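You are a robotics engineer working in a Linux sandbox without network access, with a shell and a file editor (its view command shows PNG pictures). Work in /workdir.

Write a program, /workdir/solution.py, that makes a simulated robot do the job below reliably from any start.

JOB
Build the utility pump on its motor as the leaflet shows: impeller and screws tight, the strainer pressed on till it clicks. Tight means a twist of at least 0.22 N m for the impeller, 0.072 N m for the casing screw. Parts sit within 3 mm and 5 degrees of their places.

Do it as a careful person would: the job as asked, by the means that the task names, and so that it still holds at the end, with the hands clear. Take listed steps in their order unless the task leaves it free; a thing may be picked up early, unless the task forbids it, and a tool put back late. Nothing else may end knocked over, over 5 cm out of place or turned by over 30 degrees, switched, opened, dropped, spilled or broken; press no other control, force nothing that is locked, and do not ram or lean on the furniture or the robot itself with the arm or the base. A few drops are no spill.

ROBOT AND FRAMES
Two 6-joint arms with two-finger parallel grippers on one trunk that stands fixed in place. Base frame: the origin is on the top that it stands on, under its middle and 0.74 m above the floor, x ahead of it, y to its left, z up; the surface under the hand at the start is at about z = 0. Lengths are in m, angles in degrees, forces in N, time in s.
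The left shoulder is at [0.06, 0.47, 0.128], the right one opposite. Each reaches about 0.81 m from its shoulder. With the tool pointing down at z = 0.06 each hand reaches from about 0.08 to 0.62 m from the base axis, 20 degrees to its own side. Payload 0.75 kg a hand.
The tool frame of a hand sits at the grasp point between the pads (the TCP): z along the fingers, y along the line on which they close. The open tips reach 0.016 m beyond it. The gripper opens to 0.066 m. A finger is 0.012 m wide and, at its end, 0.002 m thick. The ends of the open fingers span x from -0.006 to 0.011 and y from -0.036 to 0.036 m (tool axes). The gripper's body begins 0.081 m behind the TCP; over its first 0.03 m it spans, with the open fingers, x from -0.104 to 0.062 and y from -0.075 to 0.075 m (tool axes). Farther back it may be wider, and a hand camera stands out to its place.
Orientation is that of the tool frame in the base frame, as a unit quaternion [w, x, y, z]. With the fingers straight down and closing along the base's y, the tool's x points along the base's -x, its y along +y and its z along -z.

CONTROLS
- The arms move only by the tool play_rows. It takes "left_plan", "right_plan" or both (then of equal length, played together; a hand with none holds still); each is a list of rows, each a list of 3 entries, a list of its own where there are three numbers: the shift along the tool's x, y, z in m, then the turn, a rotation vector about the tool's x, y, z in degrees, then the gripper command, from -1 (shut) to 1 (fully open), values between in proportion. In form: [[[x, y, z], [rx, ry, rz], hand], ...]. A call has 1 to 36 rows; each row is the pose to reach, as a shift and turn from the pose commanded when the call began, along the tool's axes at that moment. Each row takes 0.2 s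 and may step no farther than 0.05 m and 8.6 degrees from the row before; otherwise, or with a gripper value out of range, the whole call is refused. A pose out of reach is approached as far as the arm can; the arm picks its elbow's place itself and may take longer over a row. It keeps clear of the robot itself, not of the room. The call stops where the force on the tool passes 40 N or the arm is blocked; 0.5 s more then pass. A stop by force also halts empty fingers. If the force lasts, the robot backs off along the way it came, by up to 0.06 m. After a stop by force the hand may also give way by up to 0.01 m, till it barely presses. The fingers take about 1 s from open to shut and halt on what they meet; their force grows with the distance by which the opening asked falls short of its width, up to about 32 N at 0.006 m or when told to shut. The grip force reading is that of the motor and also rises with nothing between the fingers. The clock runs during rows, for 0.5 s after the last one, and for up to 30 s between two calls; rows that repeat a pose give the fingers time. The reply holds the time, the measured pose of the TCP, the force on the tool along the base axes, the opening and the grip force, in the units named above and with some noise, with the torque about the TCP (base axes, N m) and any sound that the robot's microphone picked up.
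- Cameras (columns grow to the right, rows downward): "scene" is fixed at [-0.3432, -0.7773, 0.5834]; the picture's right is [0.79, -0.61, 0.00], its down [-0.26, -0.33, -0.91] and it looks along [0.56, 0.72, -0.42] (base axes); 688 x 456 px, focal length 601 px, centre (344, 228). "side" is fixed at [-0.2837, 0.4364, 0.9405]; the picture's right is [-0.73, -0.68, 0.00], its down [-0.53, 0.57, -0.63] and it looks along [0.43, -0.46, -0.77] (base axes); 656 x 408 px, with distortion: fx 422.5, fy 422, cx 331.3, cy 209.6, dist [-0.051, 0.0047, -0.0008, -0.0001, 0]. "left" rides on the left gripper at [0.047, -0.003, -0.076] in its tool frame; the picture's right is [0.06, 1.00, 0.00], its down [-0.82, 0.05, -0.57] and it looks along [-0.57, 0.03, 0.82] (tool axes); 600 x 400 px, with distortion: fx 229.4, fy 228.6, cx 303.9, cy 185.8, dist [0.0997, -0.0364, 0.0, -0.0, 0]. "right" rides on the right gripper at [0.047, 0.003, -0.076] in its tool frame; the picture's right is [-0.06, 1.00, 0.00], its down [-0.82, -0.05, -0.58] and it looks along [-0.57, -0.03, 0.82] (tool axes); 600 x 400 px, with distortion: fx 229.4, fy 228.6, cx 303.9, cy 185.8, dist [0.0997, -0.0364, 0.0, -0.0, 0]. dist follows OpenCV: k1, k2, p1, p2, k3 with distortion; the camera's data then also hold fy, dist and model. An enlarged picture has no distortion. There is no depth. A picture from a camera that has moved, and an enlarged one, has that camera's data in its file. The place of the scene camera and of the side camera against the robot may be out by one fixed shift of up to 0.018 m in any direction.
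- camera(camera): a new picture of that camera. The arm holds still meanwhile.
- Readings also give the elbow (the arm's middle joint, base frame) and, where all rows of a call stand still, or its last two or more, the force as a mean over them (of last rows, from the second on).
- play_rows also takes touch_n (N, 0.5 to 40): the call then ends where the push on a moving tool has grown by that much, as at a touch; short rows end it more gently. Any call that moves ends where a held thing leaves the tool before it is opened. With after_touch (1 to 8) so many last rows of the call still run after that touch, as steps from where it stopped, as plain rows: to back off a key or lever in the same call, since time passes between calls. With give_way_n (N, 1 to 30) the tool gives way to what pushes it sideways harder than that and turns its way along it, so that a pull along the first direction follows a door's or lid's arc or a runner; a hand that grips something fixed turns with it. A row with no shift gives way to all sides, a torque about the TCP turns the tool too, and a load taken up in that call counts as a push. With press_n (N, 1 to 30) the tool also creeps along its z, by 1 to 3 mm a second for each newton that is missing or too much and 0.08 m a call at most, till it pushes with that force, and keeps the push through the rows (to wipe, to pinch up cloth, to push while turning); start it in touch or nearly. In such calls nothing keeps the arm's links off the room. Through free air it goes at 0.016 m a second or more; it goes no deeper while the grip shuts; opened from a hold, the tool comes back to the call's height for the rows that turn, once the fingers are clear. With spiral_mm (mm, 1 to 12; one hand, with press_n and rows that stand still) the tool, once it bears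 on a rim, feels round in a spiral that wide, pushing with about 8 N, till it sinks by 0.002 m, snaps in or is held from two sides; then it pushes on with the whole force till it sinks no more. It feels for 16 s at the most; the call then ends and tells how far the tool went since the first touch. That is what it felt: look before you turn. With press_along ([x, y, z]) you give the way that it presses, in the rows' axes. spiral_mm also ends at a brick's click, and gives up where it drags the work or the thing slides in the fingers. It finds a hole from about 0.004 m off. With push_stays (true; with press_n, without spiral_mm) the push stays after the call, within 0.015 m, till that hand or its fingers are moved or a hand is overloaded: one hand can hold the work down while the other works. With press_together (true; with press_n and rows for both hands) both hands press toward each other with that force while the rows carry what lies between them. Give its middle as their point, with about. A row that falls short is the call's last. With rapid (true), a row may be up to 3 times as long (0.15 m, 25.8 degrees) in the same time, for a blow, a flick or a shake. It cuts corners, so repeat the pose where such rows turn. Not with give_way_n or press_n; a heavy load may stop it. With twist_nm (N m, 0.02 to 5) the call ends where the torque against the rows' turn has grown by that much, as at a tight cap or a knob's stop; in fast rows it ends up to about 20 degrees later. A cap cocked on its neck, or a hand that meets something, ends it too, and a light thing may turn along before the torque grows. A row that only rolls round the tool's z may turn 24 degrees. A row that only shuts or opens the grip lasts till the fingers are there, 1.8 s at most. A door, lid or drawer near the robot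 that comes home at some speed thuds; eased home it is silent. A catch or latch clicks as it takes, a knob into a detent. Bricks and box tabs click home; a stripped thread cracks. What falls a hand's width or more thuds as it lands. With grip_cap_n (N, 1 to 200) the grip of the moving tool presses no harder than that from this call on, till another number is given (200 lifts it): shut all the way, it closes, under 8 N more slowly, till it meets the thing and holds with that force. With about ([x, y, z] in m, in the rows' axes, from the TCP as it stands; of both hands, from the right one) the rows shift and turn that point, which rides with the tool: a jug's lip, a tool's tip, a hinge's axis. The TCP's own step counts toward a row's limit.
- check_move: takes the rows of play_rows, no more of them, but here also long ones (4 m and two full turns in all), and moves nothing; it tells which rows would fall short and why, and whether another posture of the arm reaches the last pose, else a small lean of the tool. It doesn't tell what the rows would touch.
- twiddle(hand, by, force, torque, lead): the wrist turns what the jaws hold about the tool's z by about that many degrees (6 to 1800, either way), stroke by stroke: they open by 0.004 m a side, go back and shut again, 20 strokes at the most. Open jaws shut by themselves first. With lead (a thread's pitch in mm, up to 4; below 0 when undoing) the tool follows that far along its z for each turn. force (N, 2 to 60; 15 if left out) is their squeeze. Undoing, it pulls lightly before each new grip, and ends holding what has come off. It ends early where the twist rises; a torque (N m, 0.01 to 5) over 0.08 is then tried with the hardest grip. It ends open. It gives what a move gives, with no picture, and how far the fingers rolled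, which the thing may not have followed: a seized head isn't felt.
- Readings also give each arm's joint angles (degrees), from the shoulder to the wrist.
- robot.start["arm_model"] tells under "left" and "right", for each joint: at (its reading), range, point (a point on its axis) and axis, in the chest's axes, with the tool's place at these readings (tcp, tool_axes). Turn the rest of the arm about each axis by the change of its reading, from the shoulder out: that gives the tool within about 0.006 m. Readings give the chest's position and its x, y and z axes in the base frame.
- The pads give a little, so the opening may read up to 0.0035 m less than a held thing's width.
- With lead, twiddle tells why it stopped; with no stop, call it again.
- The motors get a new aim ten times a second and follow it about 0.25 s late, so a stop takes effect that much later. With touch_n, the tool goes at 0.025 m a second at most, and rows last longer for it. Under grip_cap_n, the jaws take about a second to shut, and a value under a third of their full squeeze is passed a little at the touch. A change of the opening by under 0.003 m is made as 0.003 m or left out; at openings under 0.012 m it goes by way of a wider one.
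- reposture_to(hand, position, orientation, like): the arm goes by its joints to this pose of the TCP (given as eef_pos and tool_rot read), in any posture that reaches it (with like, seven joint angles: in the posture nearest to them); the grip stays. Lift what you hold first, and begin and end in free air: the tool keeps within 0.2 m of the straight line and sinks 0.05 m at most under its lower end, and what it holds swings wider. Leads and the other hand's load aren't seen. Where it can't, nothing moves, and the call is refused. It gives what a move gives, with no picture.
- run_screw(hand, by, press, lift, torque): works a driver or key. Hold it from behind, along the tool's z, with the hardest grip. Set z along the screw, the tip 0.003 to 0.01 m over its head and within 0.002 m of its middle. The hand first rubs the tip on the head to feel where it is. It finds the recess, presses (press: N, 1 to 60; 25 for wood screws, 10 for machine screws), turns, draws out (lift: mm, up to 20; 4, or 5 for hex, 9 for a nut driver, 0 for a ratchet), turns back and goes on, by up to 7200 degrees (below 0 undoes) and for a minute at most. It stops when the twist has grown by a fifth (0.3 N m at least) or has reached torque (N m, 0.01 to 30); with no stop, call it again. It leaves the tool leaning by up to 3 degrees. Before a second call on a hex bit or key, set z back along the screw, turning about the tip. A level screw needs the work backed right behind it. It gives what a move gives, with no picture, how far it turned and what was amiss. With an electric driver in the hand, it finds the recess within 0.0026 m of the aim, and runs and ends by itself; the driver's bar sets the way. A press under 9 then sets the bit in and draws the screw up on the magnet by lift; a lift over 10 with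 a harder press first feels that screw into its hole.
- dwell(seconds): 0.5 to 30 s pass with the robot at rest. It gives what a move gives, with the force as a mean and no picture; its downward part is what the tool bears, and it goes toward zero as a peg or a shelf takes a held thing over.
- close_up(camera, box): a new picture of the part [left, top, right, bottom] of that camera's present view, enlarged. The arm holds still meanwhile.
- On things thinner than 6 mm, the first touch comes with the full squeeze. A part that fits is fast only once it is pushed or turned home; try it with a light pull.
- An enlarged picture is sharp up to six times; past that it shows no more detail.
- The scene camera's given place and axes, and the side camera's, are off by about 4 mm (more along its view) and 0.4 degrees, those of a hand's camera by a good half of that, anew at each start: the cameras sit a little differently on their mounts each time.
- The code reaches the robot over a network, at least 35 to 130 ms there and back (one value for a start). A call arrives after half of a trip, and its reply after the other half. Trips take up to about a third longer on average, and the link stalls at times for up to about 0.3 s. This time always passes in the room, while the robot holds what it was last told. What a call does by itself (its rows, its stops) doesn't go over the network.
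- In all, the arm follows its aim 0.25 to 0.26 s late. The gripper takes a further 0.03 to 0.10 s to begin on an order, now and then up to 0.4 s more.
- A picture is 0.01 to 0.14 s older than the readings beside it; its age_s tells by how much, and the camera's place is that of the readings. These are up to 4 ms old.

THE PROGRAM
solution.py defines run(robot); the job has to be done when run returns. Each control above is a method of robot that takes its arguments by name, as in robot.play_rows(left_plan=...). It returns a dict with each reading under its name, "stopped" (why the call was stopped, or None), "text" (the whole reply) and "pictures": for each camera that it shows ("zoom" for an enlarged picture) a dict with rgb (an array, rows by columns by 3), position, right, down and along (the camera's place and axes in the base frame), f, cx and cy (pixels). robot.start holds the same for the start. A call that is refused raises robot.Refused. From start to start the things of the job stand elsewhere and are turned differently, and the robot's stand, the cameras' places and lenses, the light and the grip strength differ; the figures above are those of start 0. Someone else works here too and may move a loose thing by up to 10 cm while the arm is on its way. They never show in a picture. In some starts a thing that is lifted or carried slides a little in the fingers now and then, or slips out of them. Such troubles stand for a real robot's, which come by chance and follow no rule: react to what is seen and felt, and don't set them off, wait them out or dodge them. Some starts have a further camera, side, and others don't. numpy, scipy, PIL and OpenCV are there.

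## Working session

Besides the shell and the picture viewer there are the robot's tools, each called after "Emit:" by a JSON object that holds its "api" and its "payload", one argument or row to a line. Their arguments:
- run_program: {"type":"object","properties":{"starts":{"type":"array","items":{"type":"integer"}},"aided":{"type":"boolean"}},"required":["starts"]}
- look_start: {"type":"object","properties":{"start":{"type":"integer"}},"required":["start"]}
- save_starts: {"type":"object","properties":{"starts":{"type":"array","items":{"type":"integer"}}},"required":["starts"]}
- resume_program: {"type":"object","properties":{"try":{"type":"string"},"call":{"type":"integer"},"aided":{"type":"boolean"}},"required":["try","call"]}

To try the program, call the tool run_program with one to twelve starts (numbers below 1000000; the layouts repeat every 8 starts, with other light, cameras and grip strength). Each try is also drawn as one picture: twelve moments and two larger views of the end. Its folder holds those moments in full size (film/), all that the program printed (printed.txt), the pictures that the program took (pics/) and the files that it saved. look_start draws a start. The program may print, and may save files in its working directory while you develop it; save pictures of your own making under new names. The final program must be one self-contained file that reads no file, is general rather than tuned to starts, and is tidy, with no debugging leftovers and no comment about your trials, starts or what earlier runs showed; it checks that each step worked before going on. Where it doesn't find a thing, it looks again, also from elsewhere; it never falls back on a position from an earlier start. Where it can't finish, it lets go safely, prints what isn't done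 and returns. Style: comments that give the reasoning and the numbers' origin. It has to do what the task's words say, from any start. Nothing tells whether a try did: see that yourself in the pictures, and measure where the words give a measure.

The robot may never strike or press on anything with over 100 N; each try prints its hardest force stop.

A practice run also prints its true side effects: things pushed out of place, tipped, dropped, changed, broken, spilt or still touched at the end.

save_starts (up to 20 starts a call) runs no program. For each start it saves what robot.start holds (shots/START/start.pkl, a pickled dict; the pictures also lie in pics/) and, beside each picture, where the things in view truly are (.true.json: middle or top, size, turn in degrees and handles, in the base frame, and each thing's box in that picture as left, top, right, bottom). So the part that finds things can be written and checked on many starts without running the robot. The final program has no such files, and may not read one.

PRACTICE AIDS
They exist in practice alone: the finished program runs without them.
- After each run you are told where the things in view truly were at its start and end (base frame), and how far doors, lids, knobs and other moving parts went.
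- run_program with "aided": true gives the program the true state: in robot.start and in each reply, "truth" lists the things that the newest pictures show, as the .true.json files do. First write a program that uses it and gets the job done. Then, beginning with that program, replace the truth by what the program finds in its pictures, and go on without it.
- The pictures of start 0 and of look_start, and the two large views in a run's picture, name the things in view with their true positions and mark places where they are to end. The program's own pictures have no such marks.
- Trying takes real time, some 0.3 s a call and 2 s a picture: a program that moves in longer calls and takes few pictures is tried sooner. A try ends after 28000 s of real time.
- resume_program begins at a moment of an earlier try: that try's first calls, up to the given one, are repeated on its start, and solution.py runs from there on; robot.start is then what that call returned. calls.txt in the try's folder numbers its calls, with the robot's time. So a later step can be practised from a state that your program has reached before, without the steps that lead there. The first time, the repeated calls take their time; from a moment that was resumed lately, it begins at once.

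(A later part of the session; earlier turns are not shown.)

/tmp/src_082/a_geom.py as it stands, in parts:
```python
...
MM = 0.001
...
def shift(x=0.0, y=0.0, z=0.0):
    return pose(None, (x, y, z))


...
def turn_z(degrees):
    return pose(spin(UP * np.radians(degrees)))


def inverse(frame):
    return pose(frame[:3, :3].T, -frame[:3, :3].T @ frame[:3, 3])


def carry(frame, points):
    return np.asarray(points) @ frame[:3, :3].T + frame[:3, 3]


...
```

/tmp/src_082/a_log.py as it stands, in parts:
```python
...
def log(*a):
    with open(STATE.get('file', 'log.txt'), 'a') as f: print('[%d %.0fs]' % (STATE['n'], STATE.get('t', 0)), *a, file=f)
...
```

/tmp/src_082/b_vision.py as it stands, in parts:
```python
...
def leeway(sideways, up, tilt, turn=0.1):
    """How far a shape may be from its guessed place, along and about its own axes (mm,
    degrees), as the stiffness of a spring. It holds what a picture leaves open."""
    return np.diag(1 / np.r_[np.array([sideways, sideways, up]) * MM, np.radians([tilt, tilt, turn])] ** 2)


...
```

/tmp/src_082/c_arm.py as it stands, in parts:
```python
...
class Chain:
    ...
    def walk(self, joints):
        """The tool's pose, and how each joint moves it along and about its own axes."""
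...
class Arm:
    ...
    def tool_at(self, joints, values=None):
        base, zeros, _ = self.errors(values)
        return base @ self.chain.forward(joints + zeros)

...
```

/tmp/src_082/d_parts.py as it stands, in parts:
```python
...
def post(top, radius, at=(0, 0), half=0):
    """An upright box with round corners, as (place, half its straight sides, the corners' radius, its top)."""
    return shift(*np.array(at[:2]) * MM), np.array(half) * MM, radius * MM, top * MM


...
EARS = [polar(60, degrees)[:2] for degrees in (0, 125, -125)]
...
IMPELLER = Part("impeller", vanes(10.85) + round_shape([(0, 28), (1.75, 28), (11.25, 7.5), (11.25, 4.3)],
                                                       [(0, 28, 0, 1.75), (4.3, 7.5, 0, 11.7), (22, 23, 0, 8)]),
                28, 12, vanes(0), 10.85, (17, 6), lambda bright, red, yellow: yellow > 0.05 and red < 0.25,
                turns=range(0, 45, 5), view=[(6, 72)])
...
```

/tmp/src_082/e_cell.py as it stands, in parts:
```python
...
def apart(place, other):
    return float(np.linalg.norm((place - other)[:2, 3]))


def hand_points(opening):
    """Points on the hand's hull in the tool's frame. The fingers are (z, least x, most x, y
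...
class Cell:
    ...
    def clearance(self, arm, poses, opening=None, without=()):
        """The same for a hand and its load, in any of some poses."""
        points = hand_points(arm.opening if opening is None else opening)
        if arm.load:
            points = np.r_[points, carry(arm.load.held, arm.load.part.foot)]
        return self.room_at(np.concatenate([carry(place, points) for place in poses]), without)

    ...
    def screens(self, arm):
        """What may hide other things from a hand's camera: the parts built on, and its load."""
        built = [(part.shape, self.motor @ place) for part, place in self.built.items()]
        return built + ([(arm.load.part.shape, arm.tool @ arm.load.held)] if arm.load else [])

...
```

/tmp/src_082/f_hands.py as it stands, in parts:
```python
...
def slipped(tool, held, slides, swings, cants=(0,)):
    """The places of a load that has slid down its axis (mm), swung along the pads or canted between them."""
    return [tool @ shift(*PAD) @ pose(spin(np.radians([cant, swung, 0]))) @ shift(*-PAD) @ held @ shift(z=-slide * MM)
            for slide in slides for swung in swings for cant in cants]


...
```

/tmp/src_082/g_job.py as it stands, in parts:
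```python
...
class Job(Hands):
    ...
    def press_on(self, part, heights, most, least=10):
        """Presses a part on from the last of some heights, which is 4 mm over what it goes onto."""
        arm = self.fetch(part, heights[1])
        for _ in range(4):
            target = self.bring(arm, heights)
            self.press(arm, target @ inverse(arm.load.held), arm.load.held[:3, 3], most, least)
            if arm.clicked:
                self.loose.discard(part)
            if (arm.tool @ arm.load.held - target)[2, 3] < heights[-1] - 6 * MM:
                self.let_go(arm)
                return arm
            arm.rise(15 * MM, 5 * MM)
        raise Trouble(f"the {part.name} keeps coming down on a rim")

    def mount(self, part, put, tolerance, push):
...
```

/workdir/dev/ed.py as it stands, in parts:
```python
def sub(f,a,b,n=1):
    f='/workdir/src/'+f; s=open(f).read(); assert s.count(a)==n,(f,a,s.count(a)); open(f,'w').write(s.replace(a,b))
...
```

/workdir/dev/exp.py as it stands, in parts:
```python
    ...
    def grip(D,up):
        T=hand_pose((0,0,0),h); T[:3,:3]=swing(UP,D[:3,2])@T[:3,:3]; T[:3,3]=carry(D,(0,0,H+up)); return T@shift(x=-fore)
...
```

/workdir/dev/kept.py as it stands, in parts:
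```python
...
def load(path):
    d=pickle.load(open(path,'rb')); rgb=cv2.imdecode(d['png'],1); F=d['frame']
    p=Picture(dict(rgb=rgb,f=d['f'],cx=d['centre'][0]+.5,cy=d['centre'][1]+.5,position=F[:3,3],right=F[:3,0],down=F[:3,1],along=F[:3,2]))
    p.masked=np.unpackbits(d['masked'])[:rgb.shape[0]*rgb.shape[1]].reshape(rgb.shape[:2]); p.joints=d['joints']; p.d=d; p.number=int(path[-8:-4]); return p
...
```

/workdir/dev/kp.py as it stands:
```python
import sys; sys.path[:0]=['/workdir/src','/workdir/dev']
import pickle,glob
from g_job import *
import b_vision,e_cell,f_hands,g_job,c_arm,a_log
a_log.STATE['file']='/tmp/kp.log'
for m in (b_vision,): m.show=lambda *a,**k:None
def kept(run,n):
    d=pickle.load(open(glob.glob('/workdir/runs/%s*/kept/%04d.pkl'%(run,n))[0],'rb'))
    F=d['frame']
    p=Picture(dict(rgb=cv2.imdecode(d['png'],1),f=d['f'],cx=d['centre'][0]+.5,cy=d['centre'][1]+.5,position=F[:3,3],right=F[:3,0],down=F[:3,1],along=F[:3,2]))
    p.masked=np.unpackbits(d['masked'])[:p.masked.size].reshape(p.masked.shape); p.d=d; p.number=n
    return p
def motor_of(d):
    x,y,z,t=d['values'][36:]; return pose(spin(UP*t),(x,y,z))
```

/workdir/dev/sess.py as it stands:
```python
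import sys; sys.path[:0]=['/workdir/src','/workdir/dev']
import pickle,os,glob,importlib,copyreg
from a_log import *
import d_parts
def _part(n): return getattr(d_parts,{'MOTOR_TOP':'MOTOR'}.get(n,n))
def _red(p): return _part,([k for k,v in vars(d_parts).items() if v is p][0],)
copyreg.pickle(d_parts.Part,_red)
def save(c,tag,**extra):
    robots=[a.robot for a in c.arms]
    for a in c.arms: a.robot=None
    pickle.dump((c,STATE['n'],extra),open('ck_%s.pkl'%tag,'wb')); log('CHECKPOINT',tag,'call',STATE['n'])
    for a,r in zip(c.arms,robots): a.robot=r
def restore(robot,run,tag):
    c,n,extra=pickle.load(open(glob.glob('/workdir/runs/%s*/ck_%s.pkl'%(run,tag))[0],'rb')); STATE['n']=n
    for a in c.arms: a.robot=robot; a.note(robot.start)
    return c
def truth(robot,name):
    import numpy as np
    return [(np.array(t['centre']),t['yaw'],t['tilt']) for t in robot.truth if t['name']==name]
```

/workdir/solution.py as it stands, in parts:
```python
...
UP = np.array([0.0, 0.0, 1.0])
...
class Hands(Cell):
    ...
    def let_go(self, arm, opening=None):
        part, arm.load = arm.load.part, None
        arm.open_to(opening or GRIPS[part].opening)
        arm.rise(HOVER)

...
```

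```bash
cd /workdir && cat dev/mast2.py; python3 - <<'E'
import json,glob
seen={}
for f in glob.glob('/workdir/shots/*/pics/000_*.true.json'):
    s=int(f.split('/')[3]); T=json.load(open(f)); T=T if isinstance(T,list) else T.get('things')
    for t in T:
        if t['name']=='leaflet': seen[s%8]={k:v for k,v in t.items() if k not in('box','name')}
for k in sorted(seen): print(k,seen[k])
E
```

```text
import sys,re,glob; sys.path[:0]=['/workdir/src','/workdir/dev']
from kp import *
from sess import *
def mast(P):
    pole=np.linalg.norm(np.maximum(np.abs(P[:,:2]-np.outer(-0.011-0.36*(P[:,2]-0.13),(1,0)))-0.016,0),axis=1)*0.94
    r=np.linalg.norm(P[:,:2],axis=1)
    return min(pole.min(),np.maximum(r-0.051,P[:,2]-0.07).min(),np.maximum(r-0.035,P[:,2]-0.115).min())
class R: Refused=Exception
for d in sys.argv[1:]:
    f=sorted(glob.glob('/workdir/runs/%s/ck_s5.pkl'%d))[0]
    R.start=pickle.load(open('/workdir/shots/%d/start.pkl'%(int(d.split('start')[1])%8),'rb'))
    c=Job(R); st=pickle.load(open(sorted(glob.glob('/workdir/runs/%s/kept/*.pkl'%d))[-1],'rb')); c.calibration.values=st['values']
    steps={int(l[1:].split()[0]):int(l.split('STEP ')[1].split()[0]) for l in open('/workdir/runs/%s/log.txt'%d) if 'STEP' in l}
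    last={}; worst={}
    for l in open('/workdir/runs/%s/moves.txt'%d):
        w=l.split(); n=int(w[0]); arm=c.arms[w[1]=='right']; j=np.radians(np.array(w[9:15],float)); o=float(w[15]); s=steps[max(k for k in steps if k<=n)]
        js=[j]
        if arm in last and np.abs(j-last[arm])[:5].max()<0.03: js=np.linspace(last[arm],j,20)
        last[arm]=j; m=min(mast(carry(arm.tool_at(q),hand_points(o))) for q in js)
        if m<worst.get(s,(1,))[0]: worst[s]=(m,n,w[1][0])
    print(d[-3:],' '.join('s%d:%.0f(%s%d)'%(s,v[0]/MM,v[2],v[1]) for s,v in worst.items() if v[0]<0.03))
0 {'centre': [0.408, 0.125, 0.133], 'size': [0.42, 0.193, 0.265], 'yaw': -85.0, 'tilt': 0, 'foot_top_z': [0.0, 0.265]}
2 {'centre': [0.393, 0.154, 0.133], 'size': [0.42, 0.193, 0.265], 'yaw': -90.0, 'tilt': 0, 'foot_top_z': [0.0, 0.265]}
3 {'centre': [0.449, -0.073, 0.133], 'size': [0.42, 0.193, 0.265], 'yaw': -93.0, 'tilt': 0, 'foot_top_z': [0.0, 0.265]}
4 {'centre': [0.492, 0.158, 0.133], 'size': [0.42, 0.193, 0.265], 'yaw': -105.0, 'tilt': 0, 'foot_top_z': [0.0, 0.265]}
6 {'centre': [0.49, -0.071, 0.133], 'size': [0.42, 0.193, 0.265], 'yaw': -79.0, 'tilt': 0, 'foot_top_z': [0.0, 0.265]}
7 {'centre': [0.476, 0.14, 0.133], 'size': [0.42, 0.193, 0.265], 'yaw': -79.0, 'tilt': 0, 'foot_top_z': [0.0, 0.265]}
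```

```bash
cd /workdir && cat > dev/leaf.py <<'E'
import sys,re,glob; sys.path[:0]=['/workdir/src','/workdir/dev']
from kp import *
from sess import *
LEAF={0:(.408,.125,-85),1:(.483,-.071,-106),2:(.393+.05,.154-.05,-90),3:(.449,-.073,-93),4:(.492,.158,-105),6:(.49,-.071,-79),7:(.476,.14,-79)}
def leaf(P,x,y,yaw):
    Q=carry(inverse(shift(x,y)@turn_z(yaw+90)),P)   # x: depth
    a=np.arctan2(.265,.0965*1.2)                     # ridge a little behind the middle
    face=-((Q[:,0]+.0965)*np.sin(a)-Q[:,2]*np.cos(a))
    return np.max([face,np.abs(Q[:,1])-.21,Q[:,2]-.265,Q[:,0]-.0965],axis=0).min()
class R: Refused=Exception
for d in sys.argv[1:]:
    L=int(d.split('start')[1])%8
    R.start=pickle.load(open('/workdir/shots/%d/start.pkl'%L,'rb'))
    c=Job(R); st=pickle.load(open(sorted(glob.glob('/workdir/runs/%s/kept/*.pkl'%d))[-1],'rb')); c.calibration.values=st['values']
    steps={int(l[1:].split()[0]):int(l.split('STEP ')[1].split()[0]) for l in open('/workdir/runs/%s/log.txt'%d) if 'STEP' in l}
    worst={}; off=(-.05,.05) if L==2 else (0,0)
    for l in open('/workdir/runs/%s/moves.txt'%d):
        w=l.split(); n=int(w[0]); arm=c.arms[w[1]=='right']; j=np.radians(np.array(w[9:15],float)); o=float(w[15]); s=steps[max(k for k in steps if k<=n)]
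        P=carry(arm.tool_at(j),hand_points(o))
        for k,(x,y,yaw) in LEAF.items():
            m=leaf(P,x+off[0],y+off[1],yaw)
            if m<worst.get(k,(1,))[0]: worst[k]=(m,s,n)
    print('L%d'%L,' '.join('%s%d:%.0f(s%d)'%('*' if k==L else '',k,v[0]/MM,v[1]) for k,v in worst.items()))
E
python3 dev/leaf.py 073_start104 073_start105 073_start106 073_start107 073_start100 073_start102 073_start103
```

```text
L0 *0:33(s4) 1:28(s5) 2:45(s5) 3:37(s5) 4:95(s5) 6:95(s5) 7:66(s4)
L1 0:-14(s3) *1:80(s20) 2:28(s3) 3:60(s3) 4:82(s3) 6:64(s3) 7:33(s3)
L2 0:-13(s4) 1:82(s5) *2:30(s4) 3:90(s5) 4:82(s0) 6:116(s0) 7:23(s4)
L3 0:32(s4) 1:65(s20) 2:78(s4) *3:82(s20) 4:93(s5) 6:113(s9) 7:64(s4)
L4 0:33(s5) 1:20(s5) 2:29(s5) 3:25(s5) *4:71(s5) 6:79(s5) 7:57(s4)
L6 0:41(s4) 1:60(s20) 2:60(s4) 3:79(s20) 4:99(s5) *6:126(s9) 7:42(s4)
L7 0:4(s3) 1:39(s5) 2:47(s3) 3:42(s5) 4:78(s5) 6:51(s3) *7:41(s4)
```

```bash
cd /workdir && grep -n -i -E "trial|practice|start [0-9]|earlier run|debug|truth|todo|tuned|layout|\blog\(|open\(|pickle|import " solution.py | cut -c1-150; cat src/head.txt; sed -n 150,330p src/c_arm.py | grep -v BUILD-DROP
```

```text
9:from functools import partial
11:import cv2
12:import numpy as np
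13:from scipy.spatial.transform import Rotation
185:        self.tone = np.log(self.rgb.astype(np.float32) + 20)
"""Builds the utility pump on its motor, as its leaflet shows.

The arms' readings are some millimetres and degrees off, and the parts fit to within one
millimetre. So the hand cameras guide everything: outlines of the parts are fitted to their
pictures, and fits of the fixed motor calibrate both arms. Each step is checked by sight,
sound or twist, and is tried again if it hasn't worked.
"""

class Arm:
    """Poses given to an arm are true ones; it turns them into what its readings would be."""

    def __init__(self, robot, name, calibration):
        self.robot, self.name, self.calibration = robot, name, calibration
        self.side, self.first = (1, 0) if name == "left" else (-1, 18)  # its first value in the calibration
        self.chain = Chain(robot.start, name)
        self.lens = robot.start["pictures"][name]
        self.given_mount = inverse(self.chain.tool) @ Picture(self.lens).frame
        self.grip, self.clicked = 1.0, False
        self.load = None
        self.note(robot.start)
        # The robot doesn't tell where it aims, so that is kept here, in joint angles.
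        # It is only a guess (`adrift`) at the start and after a stop.
        self.aim, self.adrift = self.joints.copy(), True
        self.trim = np.zeros(6)  # what landings have shown to be missing from lead()
        self.clockwise = ROLL * np.sign(self.chain.walk(self.joints)[1][5, 5])  # the arms are mirrored

    # ----- where it is

    def note(self, reply):
        self.reply, self.pictured = reply, None
        w, x, y, z = reply[self.name + "_tool_rot"]
        read = pose(Rotation.from_quat([x, y, z, w]).as_matrix(), reply[self.name + "_eef_pos"])
        listed = np.radians(reply[self.name + "_joint angles"])[LIVE]
        solved = self.chain.solve(read, listed)  # finer than the listed 0.1 degrees
        self.joints = listed if solved is None else solved
        self.opening = reply[self.name + "_grip_width"]
        self.force = np.array(reply.get(self.name + "_mean force", reply[self.name + "_ft_force"]))
        self.twist = float(-np.array(reply[self.name + "_torque"]) @ read[:3, 2])  # against a clockwise turn

    def errors(self, values=None):
        own = (self.calibration.values if values is None else values)[self.first:self.first + 18]
        base = nudge(shift(*self.chain.shoulder), own[:6]) @ shift(*-self.chain.shoulder)
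        return base, own[6:12], nudge(self.given_mount, own[12:])

    def tool_at(self, joints, values=None):
        base, zeros, _ = self.errors(values)
        return base @ self.chain.forward(joints + zeros)

    def camera_at(self, joints, values=None):
        return self.tool_at(joints, values) @ self.errors(values)[2]

    @property
    def tool(self):
        return self.tool_at(self.joints)

    @property
    def mount(self):
        return self.errors()[2]

    def joints_for(self, goal, near=None):
        base, zeros, _ = self.errors()
        solved = self.chain.solve(inverse(base) @ goal, None if near is None else near + zeros)
        return None if solved is None else solved - zeros

    def room(self, goal):
        return self.chain.room(self.joints_for(goal))

    def inward(self, place):
        return unit((self.chain.shoulder - place[:3, 3]) * (1, 1, 0))

    def outward(self, point):
        """The heading from the shoulder to a point, at which the wrist isn't rolled."""
        return bearing(point - self.chain.shoulder)

    def within_reach(self, goal):
        """A waypoint, drawn in toward the shoulder as far as the arm needs."""
        for drawn in np.arange(0, 0.2, 0.01):
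            nearer = shift(*self.inward(goal) * drawn) @ goal
            if self.room(nearer) > 3:
                return nearer
        return goal

    # ----- what to aim at

    def shifting(self, joints, step):
        """The joints' change that shifts the tool by a step, to first order."""
        frame, moves = self.chain.walk(joints + self.errors()[1])
        return np.linalg.solve(moves, np.r_[step @ frame[:3, :3], 0, 0, 0])

    def run_up(self, joints):
        """The last of each joint's way in a landing: 12 mm down, and enough to take up its friction."""
        sinking = self.shifting(joints, -12 * MM * UP)
        return np.where(sinking < np.radians(-0.1), -1, 1) * np.maximum(np.abs(sinking), RUN_UP)

    def lead(self, joints, moving=None):
        """How far the aim has to be ahead of the joints, against their sag and, if they are
        `moving` by a step (as in a landing, if none is given), their friction."""
        moving = self.run_up(joints) if moving is None else moving
        out = np.linalg.norm((self.chain.forward(joints)[:3, 3] - self.chain.shoulder)[:2])
        return self.trim + SAG * out + FRICTION / 2 * np.clip(moving / np.radians(0.25), -1, 1)

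    def strain(self, joints, force, point):
        """How much farther it has to be ahead for a point of the hand to exert a force."""
        frame, moves = self.chain.walk(joints + self.errors()[1])
        own = force @ frame[:3, :3]
        return GIVE * (moves.T @ np.r_[own, np.cross(point, own)])

    # ----- moving

    def rows(self, aims, grip):
        start = self.chain.forward(self.aim)
        rows, last = [], np.zeros(3)
        for aim in aims:
            step = gap(start, self.chain.forward(aim))
            turn = np.degrees(step[3:])
            if np.linalg.norm(turn - last) > 180:  # past half a turn, a rotation vector flips over
                turn = turn - 360 * unit(turn)
            rows.append([step[:3].tolist(), turn.tolist(), grip])
            last = turn
        return rows

    def play(self, aims, opening=None, **options):
        """Runs through a list of aims, with more rows put in wherever a step is too long.
        Tells whether it got to the end without a stop."""
        if opening is not None and self.load is None:
            self.grip = float(np.clip(2 * opening / OPENING - 1, -1, 1))
        path, last = [], self.aim
        for aim in aims:
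            step = gap(self.chain.forward(last), self.chain.forward(aim))
            most = 23.5 if np.array_equal(aim[:5], last[:5]) else 7.8  # a pure roll may be faster
            count = int(max(np.linalg.norm(step[:3]) / 0.042, np.degrees(np.linalg.norm(step[3:])) / most)) + 1
            path += [last + (aim - last) * (i + 1) / count for i in range(count)]
            last = aim
        for first in range(0, len(path), 36):
            piece = path[first:first + 36]
            try:
                self.note(self.robot.play_rows(**{self.name + "_plan": self.rows(piece, self.grip)}, **options))
            except self.robot.Refused as refusal:
                raise Trouble(f"a move of the {self.name} arm was refused: {refusal}")
            self.aim = piece[-1]
            self.clicked = self.clicked or any(sound in self.reply["text"] for sound in ("click", "snap"))
            self.adrift = self.adrift or "out of reach" in self.reply["text"]
            if self.reply["stopped"] or np.abs(self.aim - self.joints).max() > np.radians(8):
                # After a stop, or a pose that it could not reach, the robot aims where it is.
                self.aim, self.adrift = self.joints.copy(), True
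                return False
        return True

    def must_play(self, aims, opening=None):
        if not self.play(aims, opening):
            raise Trouble(f"the {self.name} arm was stopped on its way")

    def anchor(self):
        """Sets the robot's aim to a known one that holds the hand where it is."""
        self.trim = np.zeros(6)
        aim = self.joints + self.lead(self.joints, 0.0)
        place = self.chain.forward(aim)
        x, y, z, w = Rotation.from_matrix(place[:3, :3]).as_quat()
        try:
            self.note(self.robot.reposture_to(
                hand=self.name, position=place[:3, 3].tolist(), orientation=[w, x, y, z],
                like=list(self.reply[self.name + "_joint angles"])))
        except self.robot.Refused:
            return  # landings will trim the difference away
        self.aim, self.adrift = (self.joints.copy(), True) if self.reply["stopped"] else (aim, False)

    def would_reach(self, path):
        """Asks the robot whether it would meet itself, or its mast, along a path."""
        picked = path[::-1][::len(path) // 36 + 1][::-1]
        rows = self.rows([joints + self.lead(joints, 0.0) for joints in picked], self.grip)
        try:
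            return "fall short" not in self.robot.check_move(**{self.name + "_plan": rows})["text"]
        except self.robot.Refused:
            return False

    def line(self, goal, start):
        """Joint angles along the straight way to a pose, or None if that leaves the reach."""
        end = self.joints_for(goal)
        if self.chain.room(end) < 0:
            return None
        origin, path = self.tool_at(start)[:3, 3], []
        count = int(max(np.linalg.norm(goal[:3, 3] - origin) / 0.036, np.degrees(abs(end - start)[5]) / 14,
                        np.degrees(np.linalg.norm(gap(self.tool_at(start), goal)[3:])) / 7)) + 1
        for share in np.arange(1, count + 1) / count:
```

```bash
cd /workdir && python3 - <<'E'
import sys; sys.path[:0]=['dev']
from ed import sub
sub('c_arm.py','''            self.clicked = self.clicked or any(sound in self.reply["text"] for sound in ("click", "snap"))
            self.adrift = self.adrift or "out of reach" in self.reply["text"]
''','''            text = self.reply["text"]
            # A catch clicks or snaps as it takes, and pops if it is pulled off again.
            self.clicked = (self.clicked or "click" in text or "snap" in text) and "pop" not in text
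            self.adrift = self.adrift or "out of reach" in text
''')
sub('g_job.py','''            if arm.clicked:
                self.loose.discard(part)
            if (arm.tool @ arm.load.held - target)[2, 3] < heights[-1] - 6 * MM:
                self.let_go(arm)
                return arm
''','''            if (arm.tool @ arm.load.held - target)[2, 3] < heights[-1] - 6 * MM:
                self.let_go(arm)
                if arm.clicked:
                    self.loose.discard(part)
                return arm
''')
E
python3 dev/build.py solution.py && python3 - <<'E'
import ast,re
src=open('/workdir/solution.py').read(); t=ast.parse(src)
names=set()
for n in ast.walk(t):
    if isinstance(n,(ast.FunctionDef,ast.ClassDef)): names.add(n.name)
for n in t.body:
    if isinstance(n,ast.Assign):
        for x in ast.walk(n.targets[0]):
            if isinstance(x,ast.Name): names.add(x.id)
print('unused',[n for n in names if len(re.findall(r'\b'+n+r'\b',src))<2])
attrs=set(re.findall(r'self\.(\w+)\s*(?:,|=)',src)); print('attr',[a for a in attrs if len(re.findall(r'\.'+a+r'\b',src))<2])
print([ (i+1,len(l)) for i,l in enumerate(src.split('\n')) if len(l)>126])
E
sed -n 330,480p src/c_arm.py | grep -v BUILD-DROP
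```

```text
2222 lines; longest 132
unused ['__add__']
attr ['start_impeller', 'run_screw_down', 'tighten_screw', 'insert_screw', 'lay_gasket', 'force']
[(387, 128), (753, 128), (1007, 129), (1343, 128), (1546, 132), (1599, 132)]
        count = int(max(np.linalg.norm(goal[:3, 3] - origin) / 0.036, np.degrees(abs(end - start)[5]) / 14,
                        np.degrees(np.linalg.norm(gap(self.tool_at(start), goal)[3:])) / 7)) + 1
        for share in np.arange(1, count + 1) / count:
            between = start + (end - start) * share
            here = pose(self.tool_at(between)[:3, :3], origin + (goal[:3, 3] - origin) * share)
            path.append(self.joints_for(here, between))
            if self.chain.room(path[-1]) < min(-4, self.chain.room(start) - 2):
                return None
        return path

    def follow(self, path, opening=None):
        """Goes through a list of joint angles, to within some millimetres."""
        steps = np.diff([self.joints] + path, axis=0)
        aims = [joints + self.lead(joints, step) for joints, step in zip(path, steps)]
        self.must_play(aims + aims[-1:], opening)

    def land(self, goal, point=(0, 0, 0), within=0.5 * MM):
        """Brings a point of the hand over its place in `goal` despite the joints' friction.

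        Friction holds each joint up to 0.6 degrees short of its aim, but alike each time
        if it comes from the same side. So the hand comes in from above, the way it will go
        on, and does so again with the aim moved by what it missed.
        """
        joints = self.joints_for(goal)
        if self.chain.room(joints) < 0:
            raise Trouble(f"the {self.name} arm can't reach {goal[:3, 3].round(2)}")
        run_up = self.run_up(joints)
        # The robot re-solves its joints only for a change of about 1 mm; a roll forces it to.
        roll = ROLL * np.radians(3)
        for attempt in range(6):
            aim = joints + self.lead(joints)
            self.must_play([aim - run_up * a - roll * b for a, b in
                            ((1, 1), (1, 1), (0.35, 0.75), (0.17, 0.5), (0.06, 0.25), (0, 0))])
            miss = carry(self.tool, point) - carry(goal, point)
            turn = np.degrees(np.linalg.norm(gap(goal, self.tool)[3:]))
            harmless = np.clip(miss[2], -1.5 * MM, 3 * MM)  # the height comes in jumps, and matters less
            if (np.hypot(*miss[:2]) < within * (1 + 0.15 * attempt) and miss[2] == harmless and turn < 0.8) or attempt == 5:
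                return
            missing = joints + self.shifting(joints, UP * harmless / 2) - self.joints
            # Only the first miss is taken in full; a later one may be a joint that has stuck.
            self.trim = self.trim + missing * (1.0 if attempt == 0 and np.linalg.norm(miss - UP * harmless) > 1.5 * MM else 0.6)
            if np.abs(self.trim).max() > np.radians(3.5):  # more than sag and friction explain
                self.adrift = True
                raise Trouble(f"something holds the {self.name} hand back")

    def sink(self, depth, pace=3 * MM, **options):
        """Moves the aim straight down (or up) from where it is."""
        count = int(abs(depth) / pace) + 1
        aims = [self.aim]
        for _ in range(count):
            aims.append(aims[-1] + self.shifting(self.joints + aims[-1] - self.aim, -UP * depth / count))
        return self.play(aims[1:], **options)

    def sink_to(self, height, point=(0, 0, 0)):
        """Lowers a point of the hand to a height, step by step, and tells how far it stays
        short. The arm gives 1 mm per newton, and friction alone may hold it 4 mm back; a
        hand that lags by more and doesn't get on has met something."""
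        left = expected = carry(self.tool, point)[2] - height
        for _ in range(14):
            left, before = carry(self.tool, point)[2] - height, left
            lag = left - expected
            if left < 0.7 * MM or lag > (4 * MM if before - left < 1 * MM else 8 * MM):
                break
            step = left if left < 3 * MM else min(left - 1.5 * MM, 11 * MM if lag < 4 * MM else 3 * MM)
            expected -= step
            if not self.sink(step, 4 * MM):
                break
        return carry(self.tool, point)[2] - height

    def rise(self, height, pace=12 * MM):
        """Goes straight up, as far as it can. The first row takes off any strain and takes
        up the joints' friction; left to itself, the hand would swerve by some 5 mm."""
        path = [self.joints]
        count = int(height / pace) + 1
        for _ in range(count):
            step = self.shifting(path[-1], UP * height / count)
            if self.chain.room(path[-1] + step) < min(0, self.chain.room(path[-1])):
                # At the end of its reach the hand can only rise by coming in as well.
                step = self.shifting(path[-1], (UP + self.inward(self.tool)) * height / count)
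            path.append(path[-1] + step)
        return self.play([joints + self.lead(joints, self.shifting(joints, 10 * MM * UP)) for joints in path])

    def glide(self, aim, rows, **options):
        """Changes the aim evenly over some rows, and gives the joints time to follow."""
        return self.play([self.aim + (aim - self.aim) * min(1, (i + 1) / rows) for i in range(rows + 1)], **options)

    def come_down(self, goal, point, height):
        """Lands a point of the hand at a height over its place in `goal`, and sinks from
        there. Tells how far it stays short."""
        self.land(shift(z=height) @ goal, point, 0.8 * MM)
        return self.sink_to(carry(goal, point)[2], point)

    def settle(self, goal, point, height):
        """Comes down anew if a stroke has drawn the hand off its place. A small correction
        would not do: the joints stick, and then jump."""
        if np.abs(carry(self.tool, point) - carry(goal, point)).max() > 2 * MM:
            self.rise(height)
            self.come_down(goal, point, height)
            self.relax()

    def relax(self):
        """Takes back the aim's lead against friction, which shaking would turn into a drift."""
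        self.play([self.aim - self.lead(self.joints) + self.lead(self.joints, 0.0)])

    @property
    def rolled(self):
        """How far the wrist is turned clockwise, as seen from above."""
        return float(np.degrees(self.aim @ self.clockwise))

    def roll_to(self, degrees, pace=23.0, opening=None, **options):
        """Rolls the wrist, by `pace` degrees a row, after the fingers have moved."""
        turn = self.clockwise * np.radians(degrees - self.rolled)
        count = int(abs(degrees - self.rolled) / pace) + 1
        shares = np.arange(1 if opening is None else 0, count + 1) / count
        return self.play([self.aim + turn * share for share in shares], opening, **options)

    def open_to(self, opening):
        self.play([self.aim] * 2, opening)

    def shut(self, force=200):
        self.play([self.aim] * 2, 0.0, grip_cap_n=force)

    def hold_still(self):
        """After a fast move the arm swings for another 0.3 s."""
        self.play([self.aim])

    # ----- looking

    def view(self, target, distance, heading, lean):
        """The hand's pose from which the camera sees a point past the finger tips: these
        are 8 degrees from the camera's axis, and the point is put at 17."""
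        result = hand_pose((0, 0, 0), heading, lean)
        sight = result[:3, :3] @ self.mount[:3, :3] @ spin([np.radians(17), 0, 0])[:, 2]
        result[:3, 3] = target - sight * distance - result[:3, :3] @ self.mount[:3, 3]
        return result

    def snap(self, *spots):
        """An enlarged picture that takes in some spots, as (point, size), or else the whole view."""
        whole = np.array(np.shape(self.lens["rgb"])[1::-1])
        corners = [] if spots else [(0, 0), whole]
        for point, size in spots:
            here = carry(inverse(self.camera_at(self.joints)), point)
            flat, reach = here[:2] / max(here[2], 0.02), size / 2 / max(here[2], 0.02)
            k1, k2 = self.lens.get("dist", (0, 0))[:2]
            bent = flat * (1 + k1 * min(flat @ flat, 2) + k2 * min(flat @ flat, 2) ** 2)
            corners += [(self.lens["cx"], self.lens["cy"]) + self.lens["f"] * (bent + more) for more in (-reach, reach)]
        half = whole / 2 * np.clip(np.max(np.ptp(corners, axis=0) / whole), 1 / 6, 1)  # sharp up to six times
        middle = np.clip((np.min(corners, 0) + np.max(corners, 0)) / 2, half, whole - half)
        box = np.rint(np.r_[middle - half, middle + half]).astype(int).tolist()
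        picture = Picture(self.robot.close_up(camera=self.name, box=box)["pictures"]["zoom"])
```

```bash
cd /workdir && for n in 387 753 1007 1343 1546 1599; do sed -n "$((n-1)),$((n+1))p" solution.py; echo --; done; awk 'length>120' solution.py | wc -l; grep -n "\.force\b" solution.py | cut -c1-120
```

```text
        sums.append(np.sum(field[rows, columns] * doubled) / (len(pixels) + 20))
    peaks = [turn for turn in np.argsort(sums)[::-1] if sums[turn] >= np.take(sums, turn + np.arange(-6, 7), mode="wrap").max()]
    return max((locate(picture, shape, [place @ turn_z(turn)], 0, leeway(0.2, 0.2, 0.1, 2)) for turn in peaks[:5]),
--
            # Only the first miss is taken in full; a later one may be a joint that has stuck.
            self.trim = self.trim + missing * (1.0 if attempt == 0 and np.linalg.norm(miss - UP * harmless) > 1.5 * MM else 0.6)
            if np.abs(self.trim).max() > np.radians(3.5):  # more than sag and friction explain
--
    # Its body, its neck, its ears with the screws that are to stand in them, and its outlet.
    hull=[post(36, 50), post(50, 19)] + [post(46, 8, ear) for ear in EARS] + [post(33, 16, polar(out, -65)) for out in (56, 73)])
# The top of one of the casing's ears, with the chamfer that leads into its hole.
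--
                    seen = self.identify(arm, part, rough)
                    seen.score -= 0.15 * sum(apart(seen.place, place) < 0.02 for missed, place in self.misses if missed is part)
                    if seen.score > scores[part]:
--
                if room > 1 and min(by_mast, self.clearance(arm, on_bench, grip.opening, (part, part.stands_in))) > 4 * MM:
                    alike = sum(int(old[2] == lean) + int(abs(old[3] - turn) < 15) for old in self.spoilt if old[:2] == (part, arm))
                    cost = (lean + abs(turn) / 10 + 3 * max(0, 12 - room) + 2 * max(0, 12 - by_mast / MM) + 5 * alike
--
        arm.load = Load(part, actual, self.places.pop(part), arm.opening)
        arm.load.riders = {other: inverse(place) @ self.places.pop(other) for other in list(self.places) if other.stands_in is part}
        if holder is STAND:
--
16
566:        self.force = np.array(reply.get(self.name + "_mean force", reply[self.name + "_ft_force"]))
```

```bash
cd /workdir && cp solution.py /tmp/before_wrap.py && grep -n -v BUILD-DROP src/[a-g]_*.py | grep -v a_log | awk -F: '{l=$0; sub(/^[^:]*:[^:]*:/,"",l); if (length(l)>120) print $1":"$2":"l}'
```

```text
src/b_vision.py:300:    peaks = [turn for turn in np.argsort(sums)[::-1] if sums[turn] >= np.take(sums, turn + np.arange(-6, 7), mode="wrap").max()]
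src/c_arm.py:367:            if (np.hypot(*miss[:2]) < within * (1 + 0.15 * attempt) and miss[2] == harmless and turn < 0.8) or attempt == 5:
src/c_arm.py:371:            self.trim = self.trim + missing * (1.0 if attempt == 0 and np.linalg.norm(miss - UP * harmless) > 1.5 * MM else 0.6)
src/d_parts.py:131:    hull=[post(36, 50), post(50, 19)] + [post(46, 8, ear) for ear in EARS] + [post(33, 16, polar(out, -65)) for out in (56, 73)])
src/e_cell.py:34:        points += [(x, y, z) for x in np.linspace(low, high, 5) for y in np.linspace(-half, half, 9) for z in (bottom, -140)]
src/e_cell.py:310:                    seen.score -= 0.15 * sum(apart(seen.place, place) < 0.02 for missed, place in self.misses if missed is part)
src/f_hands.py:37:    GASKET: Grip(-4, 5.6, spare=10, aside=46.2, turns=[side + off for side in (0, 90, 180, 270) for off in (-7.5, 7.5)]),
src/f_hands.py:112:            guesses = [place @ turn_z(turn) for place in slipped(tool, load.held, (0, -3, 3, -6), (0,)) for turn in turns]
src/f_hands.py:160:        screens = self.screens(arm) + [(other.shape, at) for other, at in self.places.items() if other.stands_in is part]
src/f_hands.py:201:                if room > 1 and min(by_mast, self.clearance(arm, on_bench, grip.opening, (part, part.stands_in))) > 4 * MM:
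src/f_hands.py:202:                    alike = sum(int(old[2] == lean) + int(abs(old[3] - turn) < 15) for old in self.spoilt if old[:2] == (part, arm))
src/f_hands.py:257:        arm.load.riders = {other: inverse(place) @ self.places.pop(other) for other in list(self.places) if other.stands_in is part}
src/f_hands.py:360:            seen = locate(picture, shape, [place], 5 * MM, leeway(2, 0.1, 0.3, 1), [(part.shape, arm.tool @ arm.load.held)])
src/f_hands.py:416:            spots = [np.array([x, y * arm.side, 0]) for x in (0.1, 0.16, 0.22) for y in (0.15, 0.2, 0.25, 0.3, 0.4, 0.5)]
src/g_job.py:334:                       (np.linalg.norm(spot) - 0.14) / 0.002, self.clearance(arm, [grasp], OPENING, (STAND, DRIVER)) / MM - 3)
src/g_job.py:416:                 ("screw the impeller on", partial(self.mount, IMPELLER, self.start_impeller, 2.5 * MM, self.turn_impeller)),
```

```bash
cd /workdir && python3 - <<'E'
import sys; sys.path[:0]=['dev']
from ed import sub
def wrap(f,a,b,n): sub(f,a+' '+b,a+'\n'+' '*n+b)
wrap('b_vision.py','peaks = [turn for turn in np.argsort(sums)[::-1]','if sums[turn] >= np.take',13)
sub('c_arm.py','''            if (np.hypot(*miss[:2]) < within * (1 + 0.15 * attempt) and miss[2] == harmless and turn < 0.8) or attempt == 5:
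''','''            landed = np.hypot(*miss[:2]) < within * (1 + 0.15 * attempt) and miss[2] == harmless and turn < 0.8
            if landed or attempt == 5:
''')
sub('c_arm.py','''            self.trim = self.trim + missing * (1.0 if attempt == 0 and np.linalg.norm(miss - UP * harmless) > 1.5 * MM else 0.6)
''','''            in_full = attempt == 0 and np.linalg.norm(miss - UP * harmless) > 1.5 * MM
            self.trim = self.trim + missing * (1.0 if in_full else 0.6)
''')
sub('c_arm.py','reply[self.name + "_ft_force"]))\n','reply[self.name + "_ft_force"]))  # BUILD-DROP\n')
wrap('d_parts.py','[post(46, 8, ear) for ear in EARS]','+ [post(33, 16',4)
wrap('e_cell.py','for y in np.linspace(-half, half, 9)','for z in (bottom, -140)]',19)
wrap('e_cell.py','0.15 * sum(apart(seen.place, place) < 0.02','for missed, place in self.misses',45)
wrap('f_hands.py','spare=10, aside=46.2,','turns=[side + off',17)
wrap('f_hands.py','slipped(tool, load.held, (0, -3, 3, -6), (0,))','for turn in turns]',23)
sub('f_hands.py','''        screens = self.screens(arm) + [(other.shape, at) for other, at in self.places.items() if other.stands_in is part]
''','''        screens = self.screens(arm)
        screens += [(other.shape, at) for other, at in self.places.items() if other.stands_in is part]
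''')
sub('f_hands.py','''                if room > 1 and min(by_mast, self.clearance(arm, on_bench, grip.opening, (part, part.stands_in))) > 4 * MM:
''','''                if (room > 1 and by_mast > 4 * MM
                        and self.clearance(arm, on_bench, grip.opening, (part, part.stands_in)) > 4 * MM):
''')
wrap('f_hands.py','int(abs(old[3] - turn) < 15)','for old in self.spoilt',32)
wrap('f_hands.py','inverse(place) @ self.places.pop(other)','for other in list(self.places)',27)
wrap('f_hands.py','leeway(2, 0.1, 0.3, 1),','[(part.shape, arm.tool @ arm.load.held)])',26)
wrap('f_hands.py','for x in (0.1, 0.16, 0.22)','for y in (0.15, 0.2',21)
wrap('g_job.py','(np.linalg.norm(spot) - 0.14) / 0.002,','self.clearance(arm, [grasp]',23)
wrap('g_job.py','("screw the impeller on",','partial(self.mount, IMPELLER',18)
E
python3 dev/build.py solution.py && python3 - <<'E'
import ast,difflib
a,b=(ast.unparse(ast.parse(open(f).read())).split('\n') for f in ('/tmp/before_wrap.py','/workdir/solution.py'))
for l in difflib.unified_diff(a,b,n=0,lineterm=''):
    if not l.startswith(('@@','---','+++')): print(l[0],l[1:].strip()[:170])
E
grep -n "def screens" -A4 solution.py | tail -2; cp solution.py dev/built_088.py; rm -rf /tmp/src_088; cp -r src /tmp/src_088
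```

```text
2237 lines; longest 120
- self.force = np.array(reply.get(self.name + '_mean force', reply[self.name + '_ft_force']))
- if np.hypot(*miss[:2]) < within * (1 + 0.15 * attempt) and miss[2] == harmless and (turn < 0.8) or attempt == 5:
+ landed = np.hypot(*miss[:2]) < within * (1 + 0.15 * attempt) and miss[2] == harmless and (turn < 0.8)
+ if landed or attempt == 5:
- self.trim = self.trim + missing * (1.0 if attempt == 0 and np.linalg.norm(miss - UP * harmless) > 1.5 * MM else 0.6)
+ in_full = attempt == 0 and np.linalg.norm(miss - UP * harmless) > 1.5 * MM
+ self.trim = self.trim + missing * (1.0 if in_full else 0.6)
- screens = self.screens(arm) + [(other.shape, at) for other, at in self.places.items() if other.stands_in is part]
+ screens = self.screens(arm)
+ screens += [(other.shape, at) for other, at in self.places.items() if other.stands_in is part]
- if room > 1 and min(by_mast, self.clearance(arm, on_bench, grip.opening, (part, part.stands_in))) > 4 * MM:
+ if room > 1 and by_mast > 4 * MM and (self.clearance(arm, on_bench, grip.opening, (part, part.stands_in)) > 4 * MM):
1234-        return built + ([(arm.load.part.shape, arm.tool @ arm.load.held)] if arm.load else [])
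1235-
```

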